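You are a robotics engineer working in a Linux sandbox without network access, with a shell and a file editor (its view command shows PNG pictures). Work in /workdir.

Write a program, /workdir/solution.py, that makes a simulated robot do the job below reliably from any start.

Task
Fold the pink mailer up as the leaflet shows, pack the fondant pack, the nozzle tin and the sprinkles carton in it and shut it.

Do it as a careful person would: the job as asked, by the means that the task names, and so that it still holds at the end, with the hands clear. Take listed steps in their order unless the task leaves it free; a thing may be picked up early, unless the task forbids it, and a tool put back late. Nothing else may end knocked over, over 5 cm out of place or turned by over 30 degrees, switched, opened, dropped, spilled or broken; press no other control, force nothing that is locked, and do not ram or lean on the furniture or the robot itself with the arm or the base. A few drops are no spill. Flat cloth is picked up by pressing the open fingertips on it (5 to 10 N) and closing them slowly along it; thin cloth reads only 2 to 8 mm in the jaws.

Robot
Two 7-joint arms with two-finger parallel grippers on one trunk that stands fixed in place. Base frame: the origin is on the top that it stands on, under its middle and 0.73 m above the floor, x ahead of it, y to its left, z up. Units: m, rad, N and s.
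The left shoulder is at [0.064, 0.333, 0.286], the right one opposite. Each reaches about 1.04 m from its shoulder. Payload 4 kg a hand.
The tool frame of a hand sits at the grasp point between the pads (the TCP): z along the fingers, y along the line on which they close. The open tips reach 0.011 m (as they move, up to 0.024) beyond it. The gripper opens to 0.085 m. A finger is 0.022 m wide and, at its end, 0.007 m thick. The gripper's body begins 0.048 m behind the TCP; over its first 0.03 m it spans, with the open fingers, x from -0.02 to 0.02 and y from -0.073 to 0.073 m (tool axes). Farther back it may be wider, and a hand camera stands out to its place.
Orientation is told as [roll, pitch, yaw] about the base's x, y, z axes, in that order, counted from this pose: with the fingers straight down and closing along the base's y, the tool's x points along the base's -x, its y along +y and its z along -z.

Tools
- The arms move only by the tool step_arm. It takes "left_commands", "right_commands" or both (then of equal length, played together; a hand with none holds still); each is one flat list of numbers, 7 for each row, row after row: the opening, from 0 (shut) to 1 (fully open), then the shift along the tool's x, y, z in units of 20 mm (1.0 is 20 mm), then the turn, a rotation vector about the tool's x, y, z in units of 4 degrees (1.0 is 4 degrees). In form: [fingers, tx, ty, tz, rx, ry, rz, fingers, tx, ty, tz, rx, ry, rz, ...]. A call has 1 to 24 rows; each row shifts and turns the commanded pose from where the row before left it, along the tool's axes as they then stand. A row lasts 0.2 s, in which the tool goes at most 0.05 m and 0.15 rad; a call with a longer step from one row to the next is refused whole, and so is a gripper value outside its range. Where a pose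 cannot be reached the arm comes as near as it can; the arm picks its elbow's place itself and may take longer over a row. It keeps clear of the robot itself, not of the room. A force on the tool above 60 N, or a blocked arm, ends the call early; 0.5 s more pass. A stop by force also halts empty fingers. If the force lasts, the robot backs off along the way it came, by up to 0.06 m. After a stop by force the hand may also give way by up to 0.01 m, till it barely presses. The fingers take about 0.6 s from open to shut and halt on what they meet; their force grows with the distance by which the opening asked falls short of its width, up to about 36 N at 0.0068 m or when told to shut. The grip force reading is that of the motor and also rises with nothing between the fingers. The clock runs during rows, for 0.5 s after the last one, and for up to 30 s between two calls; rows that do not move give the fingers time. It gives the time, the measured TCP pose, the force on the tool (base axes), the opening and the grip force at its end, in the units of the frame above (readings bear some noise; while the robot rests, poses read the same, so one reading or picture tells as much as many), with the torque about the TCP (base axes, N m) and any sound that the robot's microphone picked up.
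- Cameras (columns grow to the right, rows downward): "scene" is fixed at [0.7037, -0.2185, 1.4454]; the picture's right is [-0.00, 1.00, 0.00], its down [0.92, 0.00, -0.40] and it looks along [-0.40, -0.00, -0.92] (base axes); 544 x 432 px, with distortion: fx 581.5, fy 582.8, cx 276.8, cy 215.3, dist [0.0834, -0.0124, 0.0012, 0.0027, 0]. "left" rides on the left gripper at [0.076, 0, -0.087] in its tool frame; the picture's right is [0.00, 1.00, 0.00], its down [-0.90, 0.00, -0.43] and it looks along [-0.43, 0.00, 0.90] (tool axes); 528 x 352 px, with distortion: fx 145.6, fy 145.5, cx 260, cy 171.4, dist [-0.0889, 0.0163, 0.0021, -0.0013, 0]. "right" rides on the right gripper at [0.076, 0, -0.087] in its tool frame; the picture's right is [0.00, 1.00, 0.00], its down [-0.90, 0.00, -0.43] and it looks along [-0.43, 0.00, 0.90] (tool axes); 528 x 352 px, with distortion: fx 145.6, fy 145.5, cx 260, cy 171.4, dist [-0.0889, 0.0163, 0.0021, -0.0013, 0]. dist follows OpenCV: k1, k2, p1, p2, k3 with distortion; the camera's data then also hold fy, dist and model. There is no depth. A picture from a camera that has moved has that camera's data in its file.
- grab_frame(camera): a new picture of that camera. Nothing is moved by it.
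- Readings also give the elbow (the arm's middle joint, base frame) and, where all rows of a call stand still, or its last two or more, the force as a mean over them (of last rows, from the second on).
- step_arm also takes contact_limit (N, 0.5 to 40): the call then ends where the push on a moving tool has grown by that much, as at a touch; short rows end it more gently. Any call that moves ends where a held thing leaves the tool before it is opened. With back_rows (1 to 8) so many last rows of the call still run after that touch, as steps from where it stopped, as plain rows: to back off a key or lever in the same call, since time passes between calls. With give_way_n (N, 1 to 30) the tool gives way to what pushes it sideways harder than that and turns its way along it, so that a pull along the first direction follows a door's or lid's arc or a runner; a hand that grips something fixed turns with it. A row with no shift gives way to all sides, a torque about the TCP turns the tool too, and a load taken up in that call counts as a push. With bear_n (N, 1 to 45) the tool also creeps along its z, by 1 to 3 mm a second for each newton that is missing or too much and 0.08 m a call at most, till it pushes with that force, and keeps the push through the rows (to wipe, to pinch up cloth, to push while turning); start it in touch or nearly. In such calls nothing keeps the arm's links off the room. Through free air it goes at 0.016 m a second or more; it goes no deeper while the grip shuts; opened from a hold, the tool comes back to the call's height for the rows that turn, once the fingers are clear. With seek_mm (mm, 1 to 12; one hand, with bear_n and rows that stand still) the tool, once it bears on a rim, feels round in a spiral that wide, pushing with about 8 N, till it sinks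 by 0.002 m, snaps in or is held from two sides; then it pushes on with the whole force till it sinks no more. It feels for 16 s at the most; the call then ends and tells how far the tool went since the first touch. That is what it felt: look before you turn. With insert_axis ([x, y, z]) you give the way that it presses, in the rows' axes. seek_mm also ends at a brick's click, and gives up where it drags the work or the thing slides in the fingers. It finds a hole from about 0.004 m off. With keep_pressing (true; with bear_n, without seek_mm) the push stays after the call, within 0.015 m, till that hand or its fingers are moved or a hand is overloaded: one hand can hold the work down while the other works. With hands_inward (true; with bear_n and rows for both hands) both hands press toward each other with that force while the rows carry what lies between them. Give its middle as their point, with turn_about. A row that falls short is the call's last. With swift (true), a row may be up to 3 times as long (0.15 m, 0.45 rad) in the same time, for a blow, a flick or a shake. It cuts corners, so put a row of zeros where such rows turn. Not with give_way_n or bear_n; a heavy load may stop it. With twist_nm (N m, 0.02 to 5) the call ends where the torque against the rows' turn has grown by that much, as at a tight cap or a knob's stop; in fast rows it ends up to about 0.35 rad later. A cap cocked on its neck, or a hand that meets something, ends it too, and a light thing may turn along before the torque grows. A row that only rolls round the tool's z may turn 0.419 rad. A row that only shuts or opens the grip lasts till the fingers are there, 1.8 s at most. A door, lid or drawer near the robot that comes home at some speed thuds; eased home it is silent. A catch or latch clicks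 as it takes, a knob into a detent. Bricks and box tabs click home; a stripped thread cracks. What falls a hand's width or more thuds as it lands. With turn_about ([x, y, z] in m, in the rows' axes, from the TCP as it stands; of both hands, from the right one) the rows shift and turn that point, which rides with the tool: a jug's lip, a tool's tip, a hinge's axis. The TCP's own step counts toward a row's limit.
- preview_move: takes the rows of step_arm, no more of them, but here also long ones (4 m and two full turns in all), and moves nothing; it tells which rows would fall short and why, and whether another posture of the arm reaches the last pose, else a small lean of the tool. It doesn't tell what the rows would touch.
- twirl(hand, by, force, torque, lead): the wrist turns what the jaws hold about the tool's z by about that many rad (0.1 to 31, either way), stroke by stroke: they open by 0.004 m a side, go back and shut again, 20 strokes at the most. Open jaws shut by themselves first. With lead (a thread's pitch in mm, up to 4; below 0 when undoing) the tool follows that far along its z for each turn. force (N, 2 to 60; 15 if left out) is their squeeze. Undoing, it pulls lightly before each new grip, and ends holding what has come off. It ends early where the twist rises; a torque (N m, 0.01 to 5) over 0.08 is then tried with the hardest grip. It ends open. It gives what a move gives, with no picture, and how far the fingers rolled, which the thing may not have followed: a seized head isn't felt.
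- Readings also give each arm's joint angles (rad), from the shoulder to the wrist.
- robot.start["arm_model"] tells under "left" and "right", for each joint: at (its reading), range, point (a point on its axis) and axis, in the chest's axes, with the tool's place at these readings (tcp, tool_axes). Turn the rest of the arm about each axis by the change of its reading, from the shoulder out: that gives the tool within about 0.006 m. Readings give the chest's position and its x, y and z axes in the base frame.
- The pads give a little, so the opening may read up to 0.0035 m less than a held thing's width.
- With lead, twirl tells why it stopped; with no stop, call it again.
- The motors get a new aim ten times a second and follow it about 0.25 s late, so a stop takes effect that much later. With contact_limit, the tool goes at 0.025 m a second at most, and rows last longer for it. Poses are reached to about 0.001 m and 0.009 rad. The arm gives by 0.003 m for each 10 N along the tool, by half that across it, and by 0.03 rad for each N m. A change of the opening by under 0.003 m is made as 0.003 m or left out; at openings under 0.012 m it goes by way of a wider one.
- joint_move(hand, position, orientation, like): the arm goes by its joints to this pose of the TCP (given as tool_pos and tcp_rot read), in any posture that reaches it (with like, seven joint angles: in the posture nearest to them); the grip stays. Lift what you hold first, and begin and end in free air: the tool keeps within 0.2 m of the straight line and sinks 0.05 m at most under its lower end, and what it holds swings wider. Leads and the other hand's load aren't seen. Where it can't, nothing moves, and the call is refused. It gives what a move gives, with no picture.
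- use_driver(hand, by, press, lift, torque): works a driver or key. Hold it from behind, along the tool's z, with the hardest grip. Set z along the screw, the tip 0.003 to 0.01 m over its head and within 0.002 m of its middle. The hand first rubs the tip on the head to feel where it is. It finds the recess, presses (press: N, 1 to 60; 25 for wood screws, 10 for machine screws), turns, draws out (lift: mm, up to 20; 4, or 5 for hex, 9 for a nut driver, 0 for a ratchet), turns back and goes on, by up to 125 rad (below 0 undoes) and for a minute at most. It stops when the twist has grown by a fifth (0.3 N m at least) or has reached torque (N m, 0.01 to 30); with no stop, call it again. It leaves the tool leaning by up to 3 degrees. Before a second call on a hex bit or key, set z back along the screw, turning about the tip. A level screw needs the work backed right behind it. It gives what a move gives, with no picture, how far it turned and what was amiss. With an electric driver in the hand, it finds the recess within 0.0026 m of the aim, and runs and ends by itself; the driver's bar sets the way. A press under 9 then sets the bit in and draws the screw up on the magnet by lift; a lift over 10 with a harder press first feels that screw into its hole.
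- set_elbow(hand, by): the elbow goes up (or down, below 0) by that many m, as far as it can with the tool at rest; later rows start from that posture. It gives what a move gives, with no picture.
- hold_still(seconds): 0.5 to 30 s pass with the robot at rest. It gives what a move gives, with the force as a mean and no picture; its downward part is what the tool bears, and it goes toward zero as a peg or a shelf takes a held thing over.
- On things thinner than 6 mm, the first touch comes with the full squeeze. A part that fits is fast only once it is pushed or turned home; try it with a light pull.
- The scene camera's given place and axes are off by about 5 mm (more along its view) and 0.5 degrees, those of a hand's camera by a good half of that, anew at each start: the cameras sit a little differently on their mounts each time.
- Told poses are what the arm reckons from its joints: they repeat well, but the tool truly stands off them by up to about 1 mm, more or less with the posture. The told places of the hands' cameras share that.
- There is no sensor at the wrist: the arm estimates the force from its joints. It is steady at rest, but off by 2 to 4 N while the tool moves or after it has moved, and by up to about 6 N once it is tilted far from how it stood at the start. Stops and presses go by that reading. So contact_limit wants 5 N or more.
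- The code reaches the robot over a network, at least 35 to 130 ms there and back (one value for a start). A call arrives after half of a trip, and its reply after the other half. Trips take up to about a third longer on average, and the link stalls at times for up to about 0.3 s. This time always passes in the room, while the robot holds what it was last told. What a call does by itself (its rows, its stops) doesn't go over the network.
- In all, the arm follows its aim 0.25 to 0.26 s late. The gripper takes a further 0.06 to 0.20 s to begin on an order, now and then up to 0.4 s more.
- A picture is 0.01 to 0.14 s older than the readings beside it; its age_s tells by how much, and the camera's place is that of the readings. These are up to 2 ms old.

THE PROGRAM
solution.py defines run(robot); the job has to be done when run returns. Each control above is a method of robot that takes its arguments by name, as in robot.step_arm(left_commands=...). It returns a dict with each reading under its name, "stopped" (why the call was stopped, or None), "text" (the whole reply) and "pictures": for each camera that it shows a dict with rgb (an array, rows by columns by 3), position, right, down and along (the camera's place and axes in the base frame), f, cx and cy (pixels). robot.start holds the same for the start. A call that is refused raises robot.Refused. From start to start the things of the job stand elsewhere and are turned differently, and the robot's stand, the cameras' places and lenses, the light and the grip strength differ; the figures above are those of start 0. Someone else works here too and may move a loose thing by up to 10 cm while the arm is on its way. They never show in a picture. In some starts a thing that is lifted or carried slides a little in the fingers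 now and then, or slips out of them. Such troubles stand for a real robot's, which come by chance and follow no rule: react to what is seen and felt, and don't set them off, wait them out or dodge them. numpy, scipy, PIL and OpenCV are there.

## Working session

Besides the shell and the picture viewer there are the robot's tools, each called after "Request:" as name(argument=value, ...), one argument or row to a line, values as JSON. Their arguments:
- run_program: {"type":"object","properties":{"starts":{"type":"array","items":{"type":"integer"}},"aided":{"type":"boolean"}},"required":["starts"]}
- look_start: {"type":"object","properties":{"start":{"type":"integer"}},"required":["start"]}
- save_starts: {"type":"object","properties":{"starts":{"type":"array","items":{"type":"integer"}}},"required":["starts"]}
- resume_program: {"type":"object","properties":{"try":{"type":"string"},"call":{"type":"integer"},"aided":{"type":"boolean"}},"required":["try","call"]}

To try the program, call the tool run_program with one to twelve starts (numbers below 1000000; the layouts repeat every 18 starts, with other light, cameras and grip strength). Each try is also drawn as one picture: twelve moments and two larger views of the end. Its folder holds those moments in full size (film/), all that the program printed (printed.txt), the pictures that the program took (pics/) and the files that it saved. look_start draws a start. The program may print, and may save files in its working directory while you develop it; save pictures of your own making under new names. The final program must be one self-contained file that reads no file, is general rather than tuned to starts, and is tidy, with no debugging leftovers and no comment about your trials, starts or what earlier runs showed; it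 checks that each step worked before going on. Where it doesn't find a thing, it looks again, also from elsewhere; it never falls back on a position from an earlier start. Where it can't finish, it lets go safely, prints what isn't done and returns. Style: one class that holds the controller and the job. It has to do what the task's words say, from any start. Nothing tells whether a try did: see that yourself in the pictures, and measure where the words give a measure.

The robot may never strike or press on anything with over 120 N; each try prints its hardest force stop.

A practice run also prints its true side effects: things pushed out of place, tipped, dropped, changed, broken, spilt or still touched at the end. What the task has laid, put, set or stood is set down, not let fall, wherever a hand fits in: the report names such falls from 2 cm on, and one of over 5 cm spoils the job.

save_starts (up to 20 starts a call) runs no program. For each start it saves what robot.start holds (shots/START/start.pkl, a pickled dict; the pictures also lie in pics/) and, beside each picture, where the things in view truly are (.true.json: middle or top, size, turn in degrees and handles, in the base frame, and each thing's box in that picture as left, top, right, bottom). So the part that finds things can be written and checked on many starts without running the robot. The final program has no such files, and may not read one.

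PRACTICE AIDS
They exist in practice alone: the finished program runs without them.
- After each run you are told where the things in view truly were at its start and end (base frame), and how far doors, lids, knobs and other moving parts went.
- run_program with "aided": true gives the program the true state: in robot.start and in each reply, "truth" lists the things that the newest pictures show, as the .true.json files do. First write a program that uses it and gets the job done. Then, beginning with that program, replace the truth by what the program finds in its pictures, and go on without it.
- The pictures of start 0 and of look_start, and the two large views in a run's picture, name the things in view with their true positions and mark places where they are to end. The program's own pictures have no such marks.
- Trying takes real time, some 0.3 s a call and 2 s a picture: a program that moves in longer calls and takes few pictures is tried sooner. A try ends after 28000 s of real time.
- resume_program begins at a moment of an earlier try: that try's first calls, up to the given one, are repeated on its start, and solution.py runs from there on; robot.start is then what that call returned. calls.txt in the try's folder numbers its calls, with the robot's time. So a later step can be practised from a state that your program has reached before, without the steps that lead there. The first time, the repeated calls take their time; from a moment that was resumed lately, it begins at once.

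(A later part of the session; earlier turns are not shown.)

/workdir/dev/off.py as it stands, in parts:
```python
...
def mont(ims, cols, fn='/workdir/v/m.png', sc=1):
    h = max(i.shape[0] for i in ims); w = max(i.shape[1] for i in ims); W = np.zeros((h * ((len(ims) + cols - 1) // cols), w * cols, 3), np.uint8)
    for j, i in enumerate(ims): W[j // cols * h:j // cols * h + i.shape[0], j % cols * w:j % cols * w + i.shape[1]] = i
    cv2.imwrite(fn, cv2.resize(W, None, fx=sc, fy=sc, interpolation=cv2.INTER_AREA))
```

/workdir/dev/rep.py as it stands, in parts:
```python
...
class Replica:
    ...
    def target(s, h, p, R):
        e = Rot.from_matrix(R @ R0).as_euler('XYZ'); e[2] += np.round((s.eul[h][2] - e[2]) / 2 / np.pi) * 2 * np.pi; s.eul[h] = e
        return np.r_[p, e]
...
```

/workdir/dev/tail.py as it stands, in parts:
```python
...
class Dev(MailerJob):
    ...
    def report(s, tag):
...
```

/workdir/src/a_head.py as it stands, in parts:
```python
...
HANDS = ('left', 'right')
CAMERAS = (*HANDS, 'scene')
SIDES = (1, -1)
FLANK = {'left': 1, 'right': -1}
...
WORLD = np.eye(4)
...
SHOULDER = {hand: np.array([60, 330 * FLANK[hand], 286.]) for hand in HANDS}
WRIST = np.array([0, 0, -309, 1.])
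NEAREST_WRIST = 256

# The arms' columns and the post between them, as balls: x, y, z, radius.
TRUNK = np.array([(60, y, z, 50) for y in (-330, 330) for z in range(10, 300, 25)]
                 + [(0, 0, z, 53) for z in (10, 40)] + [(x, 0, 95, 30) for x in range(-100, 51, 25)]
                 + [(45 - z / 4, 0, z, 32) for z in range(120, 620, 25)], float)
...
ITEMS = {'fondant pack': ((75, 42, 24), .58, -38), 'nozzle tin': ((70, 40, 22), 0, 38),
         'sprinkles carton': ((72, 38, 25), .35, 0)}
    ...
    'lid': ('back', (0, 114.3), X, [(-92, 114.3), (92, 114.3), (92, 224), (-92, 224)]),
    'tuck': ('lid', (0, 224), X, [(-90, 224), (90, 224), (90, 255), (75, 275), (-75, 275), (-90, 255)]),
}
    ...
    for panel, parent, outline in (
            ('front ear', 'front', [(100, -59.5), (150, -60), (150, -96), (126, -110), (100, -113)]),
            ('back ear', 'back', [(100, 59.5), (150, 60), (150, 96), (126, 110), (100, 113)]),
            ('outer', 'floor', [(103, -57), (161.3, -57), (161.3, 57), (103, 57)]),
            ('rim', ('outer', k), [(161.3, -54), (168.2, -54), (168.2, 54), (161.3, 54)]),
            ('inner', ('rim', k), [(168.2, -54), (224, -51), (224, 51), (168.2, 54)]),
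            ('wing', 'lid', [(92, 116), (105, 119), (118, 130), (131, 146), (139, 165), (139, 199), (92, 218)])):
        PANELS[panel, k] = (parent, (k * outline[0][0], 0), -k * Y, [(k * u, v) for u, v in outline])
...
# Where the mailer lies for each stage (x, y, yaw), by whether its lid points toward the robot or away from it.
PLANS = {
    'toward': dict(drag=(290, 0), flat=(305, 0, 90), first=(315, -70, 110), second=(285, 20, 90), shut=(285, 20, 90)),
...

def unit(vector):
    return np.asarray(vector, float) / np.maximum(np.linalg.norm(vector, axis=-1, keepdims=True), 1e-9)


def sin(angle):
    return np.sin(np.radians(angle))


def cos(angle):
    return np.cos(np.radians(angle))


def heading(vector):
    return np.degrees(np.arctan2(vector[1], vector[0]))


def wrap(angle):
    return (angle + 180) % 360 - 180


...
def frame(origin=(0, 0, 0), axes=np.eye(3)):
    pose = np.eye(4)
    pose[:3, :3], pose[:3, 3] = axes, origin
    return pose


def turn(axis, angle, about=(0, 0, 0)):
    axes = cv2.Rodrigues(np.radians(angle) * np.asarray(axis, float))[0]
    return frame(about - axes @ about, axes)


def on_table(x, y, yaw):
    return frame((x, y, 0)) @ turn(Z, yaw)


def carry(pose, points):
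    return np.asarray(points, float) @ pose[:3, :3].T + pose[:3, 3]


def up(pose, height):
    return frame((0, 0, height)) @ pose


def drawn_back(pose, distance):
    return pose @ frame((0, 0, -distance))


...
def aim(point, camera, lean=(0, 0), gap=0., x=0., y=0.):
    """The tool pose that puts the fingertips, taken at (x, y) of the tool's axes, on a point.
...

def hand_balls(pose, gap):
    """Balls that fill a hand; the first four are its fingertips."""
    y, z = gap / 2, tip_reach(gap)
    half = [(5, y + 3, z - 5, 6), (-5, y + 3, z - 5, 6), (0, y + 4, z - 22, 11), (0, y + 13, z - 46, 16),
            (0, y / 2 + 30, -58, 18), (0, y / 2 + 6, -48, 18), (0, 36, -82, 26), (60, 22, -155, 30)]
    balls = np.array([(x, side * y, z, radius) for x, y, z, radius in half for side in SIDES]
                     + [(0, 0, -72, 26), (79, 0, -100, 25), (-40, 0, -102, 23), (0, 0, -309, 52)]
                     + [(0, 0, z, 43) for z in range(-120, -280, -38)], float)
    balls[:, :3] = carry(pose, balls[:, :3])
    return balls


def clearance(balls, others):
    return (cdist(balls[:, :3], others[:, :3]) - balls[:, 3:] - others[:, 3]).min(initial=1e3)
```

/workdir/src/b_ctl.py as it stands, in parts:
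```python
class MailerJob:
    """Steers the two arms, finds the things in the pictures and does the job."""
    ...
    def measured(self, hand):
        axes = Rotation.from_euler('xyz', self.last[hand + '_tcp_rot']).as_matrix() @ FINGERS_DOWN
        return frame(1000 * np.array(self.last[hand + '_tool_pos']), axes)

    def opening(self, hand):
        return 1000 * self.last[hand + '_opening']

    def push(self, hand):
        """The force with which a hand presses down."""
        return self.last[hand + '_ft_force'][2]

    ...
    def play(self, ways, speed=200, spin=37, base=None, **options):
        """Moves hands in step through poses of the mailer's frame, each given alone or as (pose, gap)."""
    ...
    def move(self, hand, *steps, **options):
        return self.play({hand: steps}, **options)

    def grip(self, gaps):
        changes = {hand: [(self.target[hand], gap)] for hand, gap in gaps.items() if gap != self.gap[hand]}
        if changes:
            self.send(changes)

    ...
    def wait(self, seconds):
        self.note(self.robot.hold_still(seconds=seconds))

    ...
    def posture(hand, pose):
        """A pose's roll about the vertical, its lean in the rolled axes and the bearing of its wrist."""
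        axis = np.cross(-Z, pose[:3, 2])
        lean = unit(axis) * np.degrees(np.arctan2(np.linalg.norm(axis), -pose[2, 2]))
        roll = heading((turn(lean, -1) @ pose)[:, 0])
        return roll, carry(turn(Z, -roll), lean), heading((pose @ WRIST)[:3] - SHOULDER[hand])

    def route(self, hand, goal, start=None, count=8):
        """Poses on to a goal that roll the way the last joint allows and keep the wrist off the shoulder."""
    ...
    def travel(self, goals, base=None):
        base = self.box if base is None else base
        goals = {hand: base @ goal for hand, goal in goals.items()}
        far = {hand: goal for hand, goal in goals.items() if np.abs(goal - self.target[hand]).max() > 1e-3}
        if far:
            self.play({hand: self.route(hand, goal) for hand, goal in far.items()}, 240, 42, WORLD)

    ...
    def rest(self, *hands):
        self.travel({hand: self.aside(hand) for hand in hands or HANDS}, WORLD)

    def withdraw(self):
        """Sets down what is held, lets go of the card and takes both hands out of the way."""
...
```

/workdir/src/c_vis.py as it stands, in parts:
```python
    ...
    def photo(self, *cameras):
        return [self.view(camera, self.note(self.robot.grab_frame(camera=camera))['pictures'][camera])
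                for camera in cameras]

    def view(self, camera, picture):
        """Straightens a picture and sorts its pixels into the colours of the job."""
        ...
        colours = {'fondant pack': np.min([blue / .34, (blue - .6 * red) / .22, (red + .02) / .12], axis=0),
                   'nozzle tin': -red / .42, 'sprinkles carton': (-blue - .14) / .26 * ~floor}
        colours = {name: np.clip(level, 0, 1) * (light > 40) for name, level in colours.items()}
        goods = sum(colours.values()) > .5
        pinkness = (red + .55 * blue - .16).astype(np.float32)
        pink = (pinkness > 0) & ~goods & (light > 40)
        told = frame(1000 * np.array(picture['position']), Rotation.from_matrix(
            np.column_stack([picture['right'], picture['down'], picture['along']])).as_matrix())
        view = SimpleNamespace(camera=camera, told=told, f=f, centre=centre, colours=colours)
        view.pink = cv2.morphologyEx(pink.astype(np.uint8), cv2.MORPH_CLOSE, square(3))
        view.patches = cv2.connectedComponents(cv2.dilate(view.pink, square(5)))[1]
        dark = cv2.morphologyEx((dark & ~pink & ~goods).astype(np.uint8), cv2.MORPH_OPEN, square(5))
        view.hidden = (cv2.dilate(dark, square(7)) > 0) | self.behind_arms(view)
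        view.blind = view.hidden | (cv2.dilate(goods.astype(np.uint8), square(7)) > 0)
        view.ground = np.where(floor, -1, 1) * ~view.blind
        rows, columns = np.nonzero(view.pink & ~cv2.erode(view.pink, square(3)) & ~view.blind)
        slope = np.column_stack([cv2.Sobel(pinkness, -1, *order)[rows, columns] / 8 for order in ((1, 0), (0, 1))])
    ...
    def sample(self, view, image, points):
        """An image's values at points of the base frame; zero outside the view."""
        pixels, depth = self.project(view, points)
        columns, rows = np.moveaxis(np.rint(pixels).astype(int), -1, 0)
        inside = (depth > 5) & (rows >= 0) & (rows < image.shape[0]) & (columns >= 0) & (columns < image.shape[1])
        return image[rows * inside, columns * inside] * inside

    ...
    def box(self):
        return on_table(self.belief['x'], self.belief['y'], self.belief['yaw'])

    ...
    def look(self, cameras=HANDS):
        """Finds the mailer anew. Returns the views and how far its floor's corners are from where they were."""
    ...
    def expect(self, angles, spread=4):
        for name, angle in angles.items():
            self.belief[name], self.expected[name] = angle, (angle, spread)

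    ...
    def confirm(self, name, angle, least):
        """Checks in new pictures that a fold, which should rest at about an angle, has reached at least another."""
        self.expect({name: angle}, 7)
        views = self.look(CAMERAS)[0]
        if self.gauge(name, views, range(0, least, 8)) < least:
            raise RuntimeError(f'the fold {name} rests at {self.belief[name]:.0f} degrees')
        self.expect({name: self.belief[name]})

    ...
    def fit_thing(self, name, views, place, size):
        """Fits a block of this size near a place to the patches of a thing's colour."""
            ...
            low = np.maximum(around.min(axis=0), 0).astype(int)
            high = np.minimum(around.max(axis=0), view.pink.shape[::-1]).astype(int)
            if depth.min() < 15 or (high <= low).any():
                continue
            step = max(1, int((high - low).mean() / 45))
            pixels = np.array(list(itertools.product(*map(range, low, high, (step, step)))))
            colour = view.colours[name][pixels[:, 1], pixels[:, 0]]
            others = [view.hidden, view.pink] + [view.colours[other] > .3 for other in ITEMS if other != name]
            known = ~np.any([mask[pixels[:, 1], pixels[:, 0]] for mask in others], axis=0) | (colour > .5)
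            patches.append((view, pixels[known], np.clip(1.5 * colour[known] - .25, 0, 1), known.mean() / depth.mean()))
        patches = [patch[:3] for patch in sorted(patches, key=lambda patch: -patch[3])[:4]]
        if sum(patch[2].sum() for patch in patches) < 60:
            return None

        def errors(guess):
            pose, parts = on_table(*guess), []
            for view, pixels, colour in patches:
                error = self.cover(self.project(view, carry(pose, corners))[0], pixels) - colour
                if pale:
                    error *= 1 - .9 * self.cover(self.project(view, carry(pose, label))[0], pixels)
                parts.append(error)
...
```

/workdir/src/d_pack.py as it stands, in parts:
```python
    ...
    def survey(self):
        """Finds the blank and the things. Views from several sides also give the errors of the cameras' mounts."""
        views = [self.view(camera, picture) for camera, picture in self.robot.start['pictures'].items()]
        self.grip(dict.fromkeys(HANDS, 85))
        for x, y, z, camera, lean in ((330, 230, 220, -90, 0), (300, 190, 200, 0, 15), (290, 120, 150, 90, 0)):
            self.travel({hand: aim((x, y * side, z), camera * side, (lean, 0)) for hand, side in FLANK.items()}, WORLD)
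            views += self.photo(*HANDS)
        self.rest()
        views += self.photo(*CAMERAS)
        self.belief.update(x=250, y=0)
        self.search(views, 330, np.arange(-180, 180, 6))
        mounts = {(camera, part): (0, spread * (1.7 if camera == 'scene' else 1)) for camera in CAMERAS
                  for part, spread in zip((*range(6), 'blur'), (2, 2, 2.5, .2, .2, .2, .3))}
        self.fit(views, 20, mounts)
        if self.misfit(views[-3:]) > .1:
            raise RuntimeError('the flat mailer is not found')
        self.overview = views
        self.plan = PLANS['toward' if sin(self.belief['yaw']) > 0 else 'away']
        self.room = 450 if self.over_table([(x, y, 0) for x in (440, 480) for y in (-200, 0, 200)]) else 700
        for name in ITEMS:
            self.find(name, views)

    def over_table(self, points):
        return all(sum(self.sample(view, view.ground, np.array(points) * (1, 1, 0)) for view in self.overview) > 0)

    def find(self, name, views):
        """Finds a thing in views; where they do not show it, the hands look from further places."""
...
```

View /workdir/v/m.png

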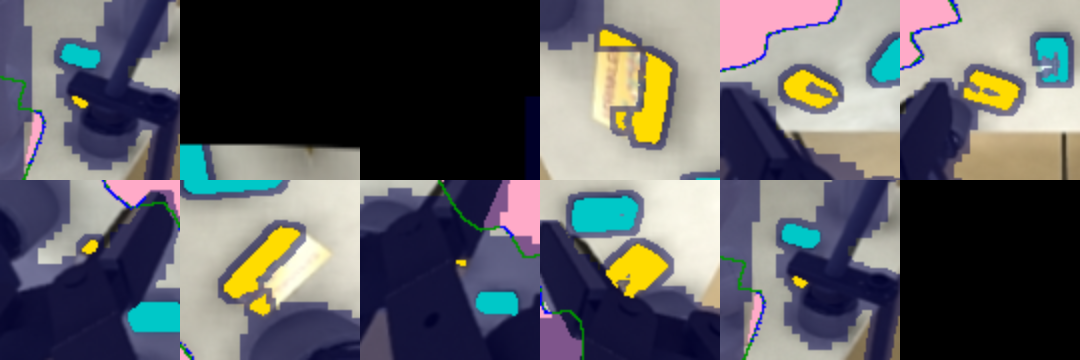

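```bash
cd /workdir; python3 - <<'E'
v=open('src/c_vis.py').read()
v=v.replace("centre=centre, colours=colours)","centre=centre, light=light, colours=colours)")
v=v.replace("""            known = ~np.any([mask[pixels[:, 1], pixels[:, 0]] for mask in others], axis=0) | (colour > .5)
""","""            known = ~np.any([mask[pixels[:, 1], pixels[:, 0]] for mask in others], axis=0)
            light = view.light[pixels[:, 1], pixels[:, 0]]
            glare = light > 1.08 * np.percentile(light[known], 60) if known.any() else known
            known = known & ~glare | (colour > .5)
""")
open('src/c_vis.py','w').write(v)
h=open('src/a_head.py').read()
h=h.replace("[(-90, 224), (90, 224), (90, 255), (75, 275), (-75, 275), (-90, 255)]","[(-87.5, 224), (87.5, 224), (87.5, 258), (75, 275), (-75, 275), (-87.5, 258)]")
h=h.replace("(150, -60), (150, -96), (126, -110)","(151.5, -60), (151.5, -96), (126, -110)").replace("(150, 60), (150, 96)","(151.5, 60), (151.5, 96)")
h=h.replace("[(168.2, -54), (224, -51), (224, 51), (168.2, 54)]","[(168.2, -53.5), (224.3, -50.3), (224.3, 50.3), (168.2, 53.5)]")
h=h.replace("(118, 130), (131, 146), (139, 165), (139, 199)","(118, 131), (131, 146), (140.5, 165), (140.5, 199)")
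h=h.replace('''def hand_balls''','''def flap_path(length, radius, top):
    """Where a finger's edge goes, as (distance out from the hinge, height), to lift a flat flap and to fold it over."""
    lift = [((length - 7) * cos(a), length * sin(a) - a / 10) for a in (0, 4, 8, 14, 20, 26, 32, 38, 44)]
    over = [(radius * cos(a) + 1.5 * sin(a), 1.5 + radius * sin(a) - 1.5 * cos(a)) for a in np.linspace(80, top, 7)]
    return lift, [(.45 * length, .75 * length)] + over


def lid_frame(tilt):
    """The lid's frame on the standing back wall: the origin on its hinge and z along it."""
    return frame((0, np.interp(tilt, (-3, 30), (59.5, 55.2)), 59.3)) @ turn(X, tilt)


def hand_balls''')
open('src/a_head.py','w').write(h)
E
cat >> src/d_pack.py <<'E'
    # ---- Carrying the things ----

    @staticmethod
    def block(pose, size, along=True):
        """Balls that fill a thing; its length lies along the pose's x, or else along its y."""
        offsets = np.outer(np.linspace(-.5, .5, 3) * (size[0] - size[1] + 6), X if along else Y) + size[2] / 2 * Z
        return np.column_stack([carry(pose, offsets), [size[1] / 2 + 1] * 3])

    def obstacles(self, hand, name):
        other = HANDS[hand == 'left']
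        card = self.card()
        card = card[card[:, 2] > 12]
        return np.vstack([TRUNK, hand_balls(self.target[other], 85), np.column_stack([card, [5] * len(card)])]
                         + [self.block(thing.pose, thing.size) for key, thing in self.things.items()
                            if key != name and key not in self.packed])

    def free(self, hand, pose, gap, obstacles):
        """Whether an arm can hold a pose with its hand clear of the obstacles, the table and the room."""
        balls = hand_balls(pose, gap)
        return (NEAREST_WRIST - 1 < np.linalg.norm((pose @ WRIST)[:3] - SHOULDER[hand]) < 690
                and (balls[6:, 2] - balls[6:, 3]).min() > 6 and (balls[:, 0] - balls[:, 3]).min() > -125
                and (balls[:, 0] + balls[:, 3]).max() < self.room and clearance(balls, obstacles) > 3)

    def strain(self, hand, pose, gap, obstacles):
        """How awkward a pose is for an arm; infinite where it is not to be had."""
        roll, _, bearing = self.posture(hand, pose)
        twist = abs(wrap(roll - bearing))
        if twist > 160 or not self.free(hand, pose, gap, obstacles):
            return np.inf
        return max(0, twist - 120) / 3 + max(0, np.linalg.norm((pose @ WRIST)[:3] - SHOULDER[hand]) - 480) / 4

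    def grasps(self, name, pose, hands=HANDS, turns=(0, 90, 180, 270), leans=range(-48, 33, 8)):
        """Ways to take a thing that lies in a pose: the hand leans along the faces that it squeezes."""
        size = self.things[name].size
        for hand in hands:
            obstacles = self.obstacles(hand, name)
            for angle, lean in itertools.product(turns, leans):
                width = size[angle % 180 == 0]
                hold = aim((0, 0, 5 + 11 * abs(sin(lean))), 0, (lean, 0), width)
                gap = min(85, width + 26)
                strain = self.strain(hand, pose @ turn(Z, angle) @ hold, gap, obstacles)
                if strain < np.inf:
                    yield SimpleNamespace(hand=hand, angle=angle, hold=hold, width=width, gap=gap, obstacles=obstacles,
                                          cost=strain + abs(lean - 8) / 2 + 40 * (angle % 180 > 0))

    def packing_grasps(self, name, pose, hands=HANDS):
        """Grasps that lean away from the standing lid once the thing is in the mailer."""
        return self.grasps(name, pose, hands, (0, 180), (8, 16, 24, 30))

    def choose(self, name, options):
        """Takes the cheapest of (cost, grasp, the thing's poses on its way) that the arm can follow unhindered."""
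        thing, asked = self.things[name], 0
        for _, grasp, stations in sorted(options, key=lambda option: option[0])[:150]:
            hand, take = grasp.hand, thing.pose @ turn(Z, grasp.angle) @ grasp.hold
            hover = up(drawn_back(take, 20), 35)
            there = self.route(hand, hover)
            onward = self.route(hand, stations[0] @ grasp.hold, up(take, CARRY_HEIGHT), 10)
            loads = [pose @ np.linalg.inv(grasp.hold) for pose in onward]
            onward += [station @ grasp.hold for station in stations[1:]]
            if not (all(self.free(hand, pose, grasp.gap, grasp.obstacles) for pose in there[1:])
                    and all(self.free(hand, pose, grasp.width, grasp.obstacles) for pose in onward)
                    and all(clearance(self.block(load, thing.size, grasp.angle % 180 == 0), grasp.obstacles) > -3
                            for load in loads)):
                continue
            rows = self.rows(self.target[hand], [(pose, 60) for pose in there + [take] + onward])
            if 'fall short' not in self.robot.preview_move(**{hand + '_commands': rows})['text']:
                return grasp, stations
            asked += 1
            if asked > 25:
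                break
        return None

    def pick_up(self, name, grasp):
        """Takes a thing, after a last look at it from close by."""
        hand = grasp.hand
        take = self.things[name].pose @ turn(Z, grasp.angle) @ grasp.hold
        self.grip({hand: grasp.gap})
        self.travel({hand: up(drawn_back(take, 20), 35)}, WORLD)
        before = self.things[name]
        thing = self.fit_thing(name, self.photo(hand), before.pose[:2, 3], before.size)
        change = np.linalg.inv(before.pose) @ thing.pose if thing and thing.misfit < .6 else frame((100, 0, 0))
        angle = wrap(2 * heading(change[:, 0])) / 2
        if np.linalg.norm(change[:2, 3]) > 14 or abs(angle) > 14:
            raise RuntimeError(f'the {name} is not where it was')
        take = before.pose @ on_table(*change[:2, 3], angle + grasp.angle) @ grasp.hold
        self.move(hand, up(drawn_back(take, 12), 12), base=WORLD)
        self.move(hand, take, base=WORLD, speed=60)
        self.grip({hand: 0})
        if abs(self.opening(hand) - grasp.width) > 7:
            self.grip({hand: grasp.gap})
            raise RuntimeError(f'the fingers did not close on the {name}')
        self.held = (name, grasp)
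        self.lift(hand, CARRY_HEIGHT)

    def take_along(self, stations):
        name, grasp = self.held
        hand = grasp.hand
        self.move(hand, *self.route(hand, stations[0] @ grasp.hold, count=10),
                  *(station @ grasp.hold for station in stations[1:]), base=WORLD, speed=160)
        if self.opening(hand) < grasp.width - 9:
            raise RuntimeError(f'the {name} has slipped out')

    def set_down(self, level):
        """Lowers the held thing till it stands, at the level or earlier, lets go and returns its pose."""
        name, grasp = self.held
        hand = grasp.hand
        load = lambda: self.target[hand] @ np.linalg.inv(grasp.hold)
        self.move(hand, up(self.target[hand], min(0, level + 14 - load()[2, 3])), base=WORLD, speed=90)
        self.move(hand, up(self.target[hand], level - .5 - load()[2, 3]), base=WORLD, speed=25, contact_limit=8)
        pose, self.held = load(), None
        self.grip({hand: grasp.width + 9})
        self.move(hand, up(drawn_back(self.target[hand], 25), 30), base=WORLD, speed=100)
        return pose

    def let_down(self):
        """Ends a carry that went wrong."""
        name, grasp = self.held
        if self.opening(grasp.hand) > grasp.width - 9:
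            self.target[grasp.hand] = self.measured(grasp.hand)
            self.move(grasp.hand, up(self.target[grasp.hand], 8 - self.target[grasp.hand][2, 3]), base=WORLD,
                      speed=25, contact_limit=8)
        self.held = None
        self.slipped.add(name)
        self.grip({grasp.hand: grasp.width + 9})

    def refind(self, name):
        self.find(name, self.photo(*CAMERAS) + self.glances)

    def park(self, name, keep_clear):
        """Moves a thing to a free place on the table from which it can be packed."""
        thing, places = self.things[name], {hand: [] for hand in HANDS}
        others = [self.block(other.pose, other.size) for key, other in self.things.items()
                  if key != name and key not in self.packed]
        for hand, x, y, yaw in itertools.product(HANDS, (210, 250, 290), range(280, 440, 25), range(0, 180, 30)):
            pose = on_table(x, y * FLANK[hand], yaw)
            balls = self.block(pose, thing.size)
            if (clearance(balls, keep_clear) > 8 and all(clearance(balls, other) > 28 for other in others)
                    and self.over_table(carry(pose, list(itertools.product((-48, 48), (-32, 32), [0]))))):
                cost = min((grasp.cost for grasp in self.packing_grasps(name, pose, [hand])), default=80)
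                places[hand].append((cost + y / 12, pose))
        options = []
        for grasp in self.grasps(name, thing.pose):
            for (cost, pose), flip in itertools.product(places[grasp.hand], (0, 180)):
                station = pose @ turn(Z, grasp.angle + flip)
                cost += grasp.cost + self.strain(grasp.hand, station @ grasp.hold, grasp.width + 9, grasp.obstacles)
                if cost < np.inf:
                    options.append((cost, grasp, [up(station, CARRY_HEIGHT)]))
        grasp, stations = self.choose(name, options) or (None, None)
        if not grasp:
            raise RuntimeError(f'there is no way to move the {name}')
        self.pick_up(name, grasp)
        self.take_along(stations)
        self.things[name].pose = on_table(*self.set_down(0)[:2, 3], heading(stations[0][:, 0]) - grasp.angle)
        self.rest(grasp.hand)

    def swept(self):
        """Balls that cover the table where the blank is going to slide."""
        here = [self.belief[key] for key in ('x', 'y', 'yaw')]
        track = [here, *((*place, here[2]) for place in self.drag_track()), self.plan['flat'], self.plan['first']]
        rim = self.edge_points[::4, 1:4]
        poses = [on_table(*pose) for leg in zip(track, track[1:]) for pose in np.linspace(*leg, 6)]
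        points = np.vstack([carry(pose, rim) for pose in poses])
        return np.column_stack([points + 12 * Z, [16] * len(points)])

    def clear_table(self):
        """Moves the things that lie in the blank's way."""
        zone = self.swept()
        for name in sorted(ITEMS, key=lambda name: -self.things[name].pose[0, 3]):
            def make_way(again):
                if again:
                    self.refind(name)
                if clearance(self.block(self.things[name].pose, self.things[name].size), zone) < 0:
                    self.park(name, zone)
            self.attempt(f'moving the {name} aside', make_way, 4)

    def pack(self, name, again):
        """Sets a thing down in its place in the mailer, lengthwise from front to back."""
        views = self.look(CAMERAS)[0]
        if again and self.inside(name):
            return
        if again:
            self.find(name, views)
        for _ in range(3):
            slot, options = self.box @ on_table(ITEMS[name][2], 4, -90), []
            for grasp in self.packing_grasps(name, self.things[name].pose):
                gate = self.box @ on_table(190 * self.side(grasp.hand), -10, -90)
                options.append((grasp.cost, grasp, [up(gate, CARRY_HEIGHT), up(gate, 74), up(slot, 74)]))
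            grasp, stations = self.choose(name, options) or (None, None)
            if grasp:
                break
            self.park(name, np.column_stack([self.card() * (1, 1, 0), [70] * len(self.face_points)]))
        else:
            raise RuntimeError(f'there is no way to pack the {name}')
        hand = grasp.hand
        self.pick_up(name, grasp)
        self.take_along(stations[:2])
        self.look()
        self.take_along([self.box @ up(on_table(ITEMS[name][2], 4, -90), 74)])
        height = self.set_down(3)[2, 3]
        self.lift(hand, 45)
        if height > 14 or not self.inside(name, [hand]):
            raise RuntimeError(f'the {name} does not lie in the mailer')
        self.packed.append(name)
        if len(self.packed) == 2:
            self.spread(hand)
        self.rest(hand)

    def inside(self, name, hands=HANDS):
        """Whether a look from above shows a thing within the mailer's walls."""
        hand = hands[0]
        self.travel({hand: aim((ITEMS[name][2], 20, 110), -90, (0, -12), 50)})
        views = self.photo(hand)
        grid = carry(self.box, list(itertools.product(range(-92, 93, 4), range(-52, 53, 4), [26])))
        found = 16 * (self.sample(views[0], views[0].colours[name], grid) > .5).sum() > 500
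        if hands is HANDS:
            self.rest(hand)
        return found

    def spread(self, hand):
        """Opens the fingers between the first two things to make room for the third."""
        between = lambda z: aim((0, 4, z), -90, (0, -8))
        self.grip({hand: 0})
        self.move(hand, between(80), between(35))
        self.move(hand, between(8), speed=25, contact_limit=8)
        for gap in (30, 44, 58, 20):
            self.grip({hand: gap})
        self.move(hand, between(100))

E
cat > src/e_fold.py <<'E'
    # ---- Folding ----

    def hand(self, side):
        """The hand that stands at an end of the mailer."""
        return 'left' if side * sin(self.belief['yaw']) > 0 else 'right'

    def side(self, hand):
        return 1 if self.hand(1) == hand else -1

    def approach(self, goals):
        """Brings hands to poses over the mailer, and looks till it lies where they take it to be."""
        for _ in range(3):
            self.travel(goals)
            moved = self.look()[1]
            if moved < 6:
                return
            if moved > 30:
                break
        raise RuntimeError('the mailer has moved')

    def drag_track(self):
        """A blank that points away from the robot first slides sideways, so that its lid leads over free table."""
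        x, y = self.plan['drag']
        sideways = self.plan is PLANS['away'] and abs(self.belief['y'] - y) > 35
        return [(.75 * self.belief['x'] + .25 * x, y)] * sideways + [(x, y)]

    def drag(self):
        """Slides the flat blank to its place under a fingertip, which slips on it by about half the way."""
        for _ in range(9):
            way = np.array([*self.drag_track()[0], 0]) - self.box[:3, 3]
            if np.linalg.norm(way) < 18:
                return
            hand = 'left' if way[1] > 0 else 'right'
            start = carry(self.box, (0, 35, 3)) + 55 * unit(way)
            end = start + unit(way) * min(1.6 * np.linalg.norm(way), 160)
            lean = -np.degrees(np.arcsin(np.clip((end[0] - self.room + 70) / 333, 0, .5)))
            tip = lambda point, z: aim(point + z * Z, 90 * FLANK[hand], (lean, 0))
            self.rest(HANDS[hand == 'left'])
            self.grip({hand: 0})
            self.travel({hand: tip(start, 70)}, WORLD)
            if self.look()[1] > 15:
                continue
            self.move(hand, tip(start, 5), base=WORLD)
            self.move(hand, tip(start, -5), base=WORLD, speed=40)
            self.move(hand, tip(end, -5), base=WORLD, speed=100)
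            self.lift(hand, 110)
            self.belief.update(x=self.belief['x'] + (end - start)[0] / 2, y=self.belief['y'] + (end - start)[1] / 2)
            self.look()
        raise RuntimeError('the blank does not follow the finger')

    @staticmethod
    def holding_pose(side, u, lean):
        """Open fingertips on both sides of the back wall's hinge keep the blank from sliding and turning."""
        return aim((side * u, 62, 3), 90 - 90 * side, (side * lean, 0), 68, x=11)

    def bear_down(self, hand, pose):
        self.move(hand, up(pose, 5))
        self.move(hand, up(pose, -8), speed=40)
        for _ in range(5):
            if self.push(hand) > 23:
                return
            self.lift(hand, -min(3, (28 - self.push(hand)) / 5))

    def fold_front(self):
        """Lifts the front wall by its edge and folds it far over, so that it springs back to about upright."""
        self.drag()
        holder, pusher = self.hand(-1), self.hand(1)
        hold = self.holding_pose(-1, 5, 20)
        tip = lambda out, z, lean=0: aim((25, -56.5 - out, z), 0, (lean, 0), y=-7)
        lift, over = flap_path(57.5, 45, 148)
        self.grip({holder: 68, pusher: 0})
        self.approach({holder: up(hold, 70), pusher: tip(65, 70)})
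        self.bear_down(holder, hold)
        self.move(pusher, tip(65, 8))
        self.move(pusher, tip(65, -2), tip(50.5, -2), speed=40)
        self.move(pusher, *(tip(*point) for point in lift),
                  *(tip(*point, min(20, 7 * i)) for i, point in enumerate(over)))
        self.wait(3)
        self.play({pusher: [tip(*point, 20) for point in over[:0:-2]] + [tip(25, 80, 20)],
                   holder: [None] * 4 + [up(hold, 80)]})
        self.confirm('front', 78, 62)

    def take_front(self, side, u):
        """Pinches the standing front wall from above and returns the hand's pose."""
        hand, pose = self.hand(side), aim((side * u, -56.5, 26), 90 - 90 * side, (side * 12, 0))
        self.grip({hand: 44})
        self.approach({hand: up(pose, 55)})
        self.move(hand, pose)
        self.pinch(hand)
        return pose

    def slide(self, side, pose, stage):
        """Slides the mailer, held in a pose, to the place for a stage."""
        self.belief.update(zip(('x', 'y', 'yaw'), self.plan[stage]))
        self.move(self.hand(side), pose, speed=80, spin=20)

    def let_go(self, hand, height=60):
        self.grip({hand: 40})
        self.lift(hand, height)

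    def place(self, stage, side=1):
        x, y, yaw = (self.belief[key] - goal for key, goal in zip(('x', 'y', 'yaw'), self.plan[stage]))
        if np.hypot(x, y) > 14 or abs(wrap(yaw)) > 5:
            self.rest(self.hand(-side))
            self.slide(side, self.take_front(side, 35), stage)
            self.let_go(self.hand(side))

    def crease_side(self, side, done):
        """Folds in both ears at one end, and rolls the inner wall over onto the outer one."""
        self.place('flat')
        holder, pusher = self.hand(-side), self.hand(side)
        hold = self.holding_pose(-side, 45, 8)
        self.grip({holder: 68, pusher: 0})
        self.approach({holder: up(hold, 70), pusher: aim((side * 135, -87, 80), 90 - 90 * side)})
        self.bear_down(holder, hold)
        for name, fold, angle, least in (('front ear', self.fold_front_ear, 85, 60),
                                         ('back ear', self.fold_back_ear, 86, 68), ('inner', self.fold_inner, 89, 68)):
            if name not in done:
                fold(pusher, side)
                self.confirm((name, side), angle, least)
                done.add(name)
        self.lift(holder, 85)

    def fold_front_ear(self, hand, side):
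        def tip(angle, z=25):
            off = 11 * abs(sin(angle)) + 7 * abs(cos(angle)) + 1.5
            return aim((side * (100 + 36 * cos(angle) + off * sin(angle)), -61 + 36 * sin(angle) - off * cos(angle), z),
                       90 - 90 * side)
        self.travel({hand: tip(-25, 80)})
        self.move(hand, tip(-25), *map(tip, np.linspace(0, 152, 9)))
        self.wait(3)
        self.move(hand, tip(120), tip(85), tip(85, 80))
        self.expect({'front': 73}, 6)

    def fold_back_ear(self, hand, side):
        """The hand's camera stands away from the robot, where the wrist has room to roll."""
        way = np.sign(sin(self.belief['yaw']))
        tip = lambda out, z: aim((side * (100 + out), 78, z), -90 * way, (0, -8), y=7 * side * way)
        lift, over = flap_path(50, 38, 152)
        self.travel({hand: tip(58, 80)})
        self.move(hand, tip(58, 8))
        self.move(hand, tip(58, -1), tip(43, -1), speed=40)
        self.move(hand, *(tip(*point) for point in lift + over))
        self.wait(3)
        self.move(hand, *(tip(*point) for point in over[:0:-2]), tip(20, 80))

    def fold_inner(self, hand, side):
        way = np.sign(sin(self.belief['yaw']))
        tip = lambda u, z: aim((side * u, 5, z), -90 * way, (-side * np.interp(u, (165, 200), (0, 6)), 0),
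                               y=7 * side * way)
        self.travel({hand: tip(232, 80)})
        self.move(hand, tip(232, 8))
        self.move(hand, tip(232, -1), tip(215, -1), speed=40)
        self.move(hand, *(tip(165 + out, z) for out, z in flap_path(57, 45, 90)[0]))
        self.move(hand, *(tip(*point) for point in ((189, 46), (170, 46), (150, 40), (134, 28), (128, 14), (128, 6))),
                  speed=120)
        self.wait(3)
        self.move(hand, tip(134, 30), tip(165, 80))
        self.expect({('rim', side): 10}, 3)

    def raise_back(self):
        """Raises the back wall by its ears, hand over hand. The hand at side -1 keeps holding it."""
        def grasp(side, start, lean, angle):
            ear = (side * 100, 56.5 + 27 * cos(start) - 26 * sin(start), 27 * sin(start) + 26 * cos(start) - 5.5)
            return turn(X, angle - start, np.array([0, 56.5, 1.5])) @ aim(ear, -90, (0, -lean))
        first = min(self.belief['back'], 60)
        angles = np.linspace(first, 88, 5)
        strokes = list(zip((1, -1, 1, -1), angles, (9, 9, 6, 4), angles[1:]))
        self.grip(dict.fromkeys(HANDS, 34))
        self.approach({self.hand(side): up(grasp(side, start, lean, start), 60) for side, start, lean, _ in strokes[:2]})
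        for side, start, lean, end in strokes:
            hand, other, pose = self.hand(side), self.hand(-side), grasp(side, start, lean, start)
            self.move(hand, up(pose, 50), pose)
            self.pinch(hand)
            if start > first:
                self.grip({other: 34})
                self.move(other, drawn_back(self.target[other], 60), base=WORLD)
            self.expect({'back': .6 * start})
            self.move(hand, *(up(grasp(side, start, lean, angle), -1) for angle in np.linspace(start, end, 5)[1:]),
                      spin=25)
        self.expect({'back': 86}, 3)
        self.expect({('back ear', side): 89 for side in SIDES}, 2)

    def raise_outer(self, side):
        """Lifts an outer wall off the table, then pushes it upright, so that it springs back to about half way."""
        hand = self.hand(side)
        tip = lambda u, z, lean=6: aim((side * u, 8, z), -90, (side * lean, -9), y=7 * side)
        self.grip({hand: 0})
        self.approach({hand: tip(182, 90)})
        if self.belief['outer', side] < 12:
            self.move(hand, tip(182, 10))
            self.move(hand, tip(178, 2), tip(162, 2), speed=50)
            self.move(hand, *(tip(103 + 59 * cos(a), 2 + 62 * sin(a) - a / 10) for a in (5, 12, 20, 30, 40, 50)),
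                      speed=120)
            self.wait(2)
            self.move(hand, tip(175, 45), tip(175, 70))
        self.move(hand, *(tip(u, z, 8) for u, z in ((178, 6), (158, 8), (142, 20), (125, 32), (106, 38))), speed=120)
        self.wait(2.5)
        self.move(hand, tip(155, 36, 8), tip(160, 95, 8))
        self.expect({('rim', side): 10, ('inner', side): 89}, 5)
        self.confirm(('outer', side), 48, 32)

    def latch(self, side):
        """Closes the fingers astride the double wall, and rolls the palm on its top till both tabs click home."""
        hand = self.hand(side)

        def pad(u, z, gap, lean, v=8, fore=-9):
            return aim((side * u, v, z), -90, (side * lean, fore), gap, y=-side * gap / 2), gap

        def palm(z, roll):
            return turn(Y, -side * roll, np.array([side * 100, 0, z + 42])) @ aim((side * 100, 30, z), -90, (0, -51))

        self.clicks = 0
        self.grip({hand: 85})
        self.move(hand, pad(156, 90, 85, 15), pad(156, 34, 85, 15))
        self.move(hand, pad(130, 42, 85, 15), pad(104.5, 53, 85, 15), speed=100)
        self.move(hand, pad(104.5, 53, 65, 15), pad(104.5, 53, 45, 15), pad(104.5, 42, 40, 8), pad(104.5, 36, 32, 0),
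                  speed=60)
        self.move(hand, pad(105, 38, 32, 0, 15, -25), pad(105, 42, 32, 0, 30, -51), pad(105, 42, 24, 0, 30, -51),
                  (palm(36, 4), 19), (palm(30, 9), 19), speed=40)
        z = 30
        while self.push(hand) < 34 and z > 4:
            z -= min(7, (40 - self.push(hand)) / 2.2)
            self.move(hand, palm(z, 9), speed=40)
        for roll in range(12, 28, 3):
            if self.clicks > 1:
                break
            z = max(0, z - np.clip((40 - self.push(hand)) / 2.2, -2, 3))
            self.move(hand, palm(z, roll), speed=30, spin=10)
            self.wait(.5)
        self.move(hand, palm(24, 12), palm(45, 0), palm(80, 0), speed=80)
        if not self.clicks:
            self.expect({('outer', side): 55, ('rim', side): 25, ('inner', side): 90}, 15)
            raise RuntimeError('the tabs did not click home')
        self.expect({('outer', side): 89.6, ('rim', side): 78, ('inner', side): 101, ('front ear', side): 90,
                     ('back ear', side): 90, 'front': 90}, .3)
        self.expect({'back': 88}, 1.5)

    def first_end(self):
        self.place('first')
        self.raise_back()
        self.raise_outer(1)
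        self.latch(1)
        self.lift(self.hand(1), 60)
        holder = self.hand(-1)
        self.grip({holder: 30})
        self.move(holder, drawn_back(self.target[holder], 80), base=WORLD)

    def second_end(self):
        self.travel({self.hand(-1): aim((-190, -20, 110), -90)})
        pose = self.take_front(1, 55)
        self.slide(1, pose, 'second')
        self.raise_outer(-1)
        self.latch(-1)
        self.travel({self.hand(-1): aim((-190, -20, 150), -90)})
        self.slide(1, pose, 'shut')
        self.let_go(self.hand(1), 80)
        self.rest()

E
cat > src/f_shut.py <<'E'
    # ---- Shutting ----

    @staticmethod
    def on_lid(tilt, off=0., along=75, u=0):
        """Open fingertips on the lid's outer face."""
        return aim(carry(lid_frame(tilt), (u, 1.5 + off, along)), 90, (0, -12), 70, x=-11)

    @staticmethod
    def at_tuck(side, tilt, bend, along=30, off=0., u=68):
        """A level hand that reaches in from the side, with its fingers flat to the bent tuck flap."""
        flap = lid_frame(tilt) @ frame((0, 0, 109.7)) @ turn(X, bend)
        return flap @ frame((side * (u + 24), off, along), [[0, 0, -side], [0, -side, 0], [-1, 0, 0]])

    def lower_lid(self):
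        """Folds both wings in and tips the lid till they are between the walls, then sets its crease."""
        self.place('shut')
        inward, lean, tilt, shift = self.plan['wings']

        def wing(side, fold, tip):
            return (lid_frame(tip) @ turn(Z, -side * fold, np.array([side * 92., 0, 0]))
                    @ aim((side * 124, 0, 67), 90 - 90 * side + 180 * inward, (side * lean, 0)))

        def both(poses):
            return {self.hand(side): poses(side) for side in SIDES}

        def leave(hand):
            side, pose = self.side(hand), drawn_back(wing(self.side(hand), 94, tilt), 55)
            self.grip({hand: 40})
            self.move(hand, pose, turn(carry(turn(X, tilt), Y), -9 * side, (pose @ WRIST)[:3]) @ pose)
            self.travel({hand: aim((side * 150, -30, 215), 90 - 90 * side + 90 * side * inward, (0, -8))})

        self.grip(dict.fromkeys(HANDS, 36))
        self.approach(both(lambda side: drawn_back(wing(side, 0, 2), 55)))
        self.play(both(lambda side: [wing(side, 0, 2)]))
        self.pinch(*HANDS)
        self.play(both(lambda side: [wing(side, fold, 2) for fold in np.linspace(0, 94, 9)[1:]]))
        self.play(both(lambda side: [frame((0, shift * share, 0)) @ wing(side, 94, 2 + (tilt - 2) * share)
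                                     for share in np.arange(1, 7) / 6]), spin=25)
        self.belief.update(zip('xy', carry(self.box, (0, shift, 0))))
        self.expect({'back': 91.3}, 1)
        self.expect({'lid': tilt, ('wing', 1): 87, ('wing', -1): 87})
        on = lambda angle, off=0: self.on_lid(angle, off, u=25 * self.side('left'))
        leave('left')
        self.grip({'left': 70})
        self.travel({'left': up(on(tilt), 80)})
        self.move('left', on(tilt, 10))
        self.move('left', on(tilt), speed=50)
        leave('right')
        self.move('left', on(62), on(70), on(78), speed=80)
        self.wait(3)
        self.move('left', on(68), on(58), on(50), speed=60)
        self.move('left', on(46, 15), up(on(46, 15), 40))
        self.confirm('lid', 55, 42)

    def tuck_in(self):
        """Creases the tuck flap, pushes it in behind the front wall and presses the lid down."""
        side, tilt = self.side('right'), self.belief['lid']
        pinch = lambda bend, u=68: self.at_tuck(side, tilt, bend, u=u)
        face = lambda lid, bend, off=0, u=68: self.at_tuck(side, lid, bend, 18, 8.5 + off, u)
        stop = lambda off, z: aim((side * 30, 56.5 + off + .268 * (59 - z), z), 90, (0, -15), 70, x=-11)
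        self.grip({'left': 70, 'right': 50})
        self.reach_in(pinch(0, 145))
        self.move('left', stop(25, 135), stop(14, 44))
        self.move('left', stop(0, 44), speed=60)
        self.move('right', pinch(0))
        self.pinch('right')
        self.move('right', *map(pinch, np.linspace(0, 90, 8)))
        self.wait(3)
        self.move('right', pinch(70), pinch(50))
        self.grip({'right': 40})
        self.move('right', pinch(50, 108), face(tilt, 48, 16, 108))
        self.grip({'right': 0})
        self.move('right', face(tilt, 48, 16))
        self.move('right', *(face(tilt, bend) for bend in (56, 68, 82, 98, 116)), speed=80)
        self.move('right', face(60, 116), face(66, 114), face(71, 108), face(72, 98), speed=60)
        self.move('right', face(70, 90, 6), face(70, 90, 6, 150))
        top = lambda angle, off=0: self.on_lid(angle, off, 85)
        self.move('left', stop(14, 44), stop(40, 125), top(62, 15))
        self.move('left', top(70), top(80), top(91), speed=80)
        self.wait(4)
        self.move('left', top(84), speed=15)
        self.lift('left', 100)
        self.move('right', self.at_tuck(side, tilt, 0, u=190), aim((side * 220, -30, 215), 90), spin=42)
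        self.rest()
        self.expect({'tuck': 89}, 1)
        self.confirm('lid', 89, 82)

    def reach_in(self, pose):
        self.move('right', pose, spin=42)

E
cat > src/g_run.py <<'E'
    # ---- The job ----

    def attempt(self, what, step, tries=3):
        """Runs a step. After a mishap the hands withdraw and the step begins again."""
        for count in range(tries):
            try:
                return step(count > 0)
            except (RuntimeError, self.robot.Refused) as trouble:
                print(f'Trouble while {what}: {trouble}.')
                self.withdraw()
        raise RuntimeError(f'{what} keeps failing')

    def steps(self):
        def on_mailer(action, *arguments):
            def step(again):
                if again:
                    self.look(CAMERAS)
                action(*arguments)
            return step

        return [('looking for the mailer and the things', lambda again: self.survey()),
                ('clearing the table', lambda again: self.clear_table()),
                ('folding the front wall', on_mailer(self.fold_front)),
                *(('creasing the ears and inner wall of an end', on_mailer(self.crease_side, side, set()))
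                  for side in SIDES),
                ('locking the first end', on_mailer(self.first_end)),
                ('locking the second end', on_mailer(self.second_end)),
                *((f'packing the {name}', lambda again, name=name: self.pack(name, again)) for name in ITEMS),
                ('lowering the lid', on_mailer(self.lower_lid)),
                ('tucking the lid in', on_mailer(self.tuck_in))]

    def run(self):
        steps = self.steps()
        try:
            while steps:
                self.attempt(*steps[0])
                steps.pop(0)
            print('The mailer is folded, packed and shut.')
        except (RuntimeError, self.robot.Refused) as trouble:
            print(f'Stopped: {trouble}. Not done: ' + '; '.join(what for what, _ in steps) + '.')
            self.grip({hand: max(self.gap[hand], 50) for hand in HANDS})


def run(robot):
    MailerJob(robot).run()
E
python3 - <<'E'
h=open('/workdir/src/a_head.py').read()
h=h.replace("NEAREST_WRIST = 256","NEAREST_WRIST = 256\nCARRY_HEIGHT = 36")
a=h.index("PLANS = {"); b=h.index("def unit(")
h=h[:a]+'''# 'wings' tells whether the cameras face inward at the wings, the hands' lean, the lid's tilt and the mailer's shift.
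PLANS = {
    'toward': dict(drag=(290, 0), flat=(305, 0, 90), first=(315, -70, 110), second=(285, 20, 90), shut=(285, 20, 90),
                   wings=(False, 6, 50, 0)),
    'away': dict(drag=(315, 0), flat=(335, 0, -90), first=(355, 30, -90), second=(365, -30, -90), shut=(355, 0, -90),
                 wings=(True, -3, 48, 25)),
}


'''+h[b:]
open('/workdir/src/a_head.py','w').write(h)
p=open('/workdir/src/d_pack.py').read()
p=p.replace("self.photo(*CAMERAS) + self.glances","self.photo(*CAMERAS)")
open('/workdir/src/d_pack.py','w').write(p)
E
cd dev; python3 o6.py | head -15 | cut -c1-120 | grep -n spr
```

```text
3:   sprinkles carton [(0.54, 14, 3)] (0.02, array([ 0.8, -0.2])) 2.9
6:   sprinkles carton [(0.57, -12, -4)] (0.02, array([-0.4,  0.4])) 2.4
9:   sprinkles carton [(0.36, 15, -15)] (0.07, array([-0.3,  0.8])) 1.9
12:   sprinkles carton [(0.55, 17, -8)] (0.02, array([0.1, 0. ])) 3.6
15:   sprinkles carton [(0.53, -9, 4)] (0.02, array([-0.1,  0.4])) 3.2
```

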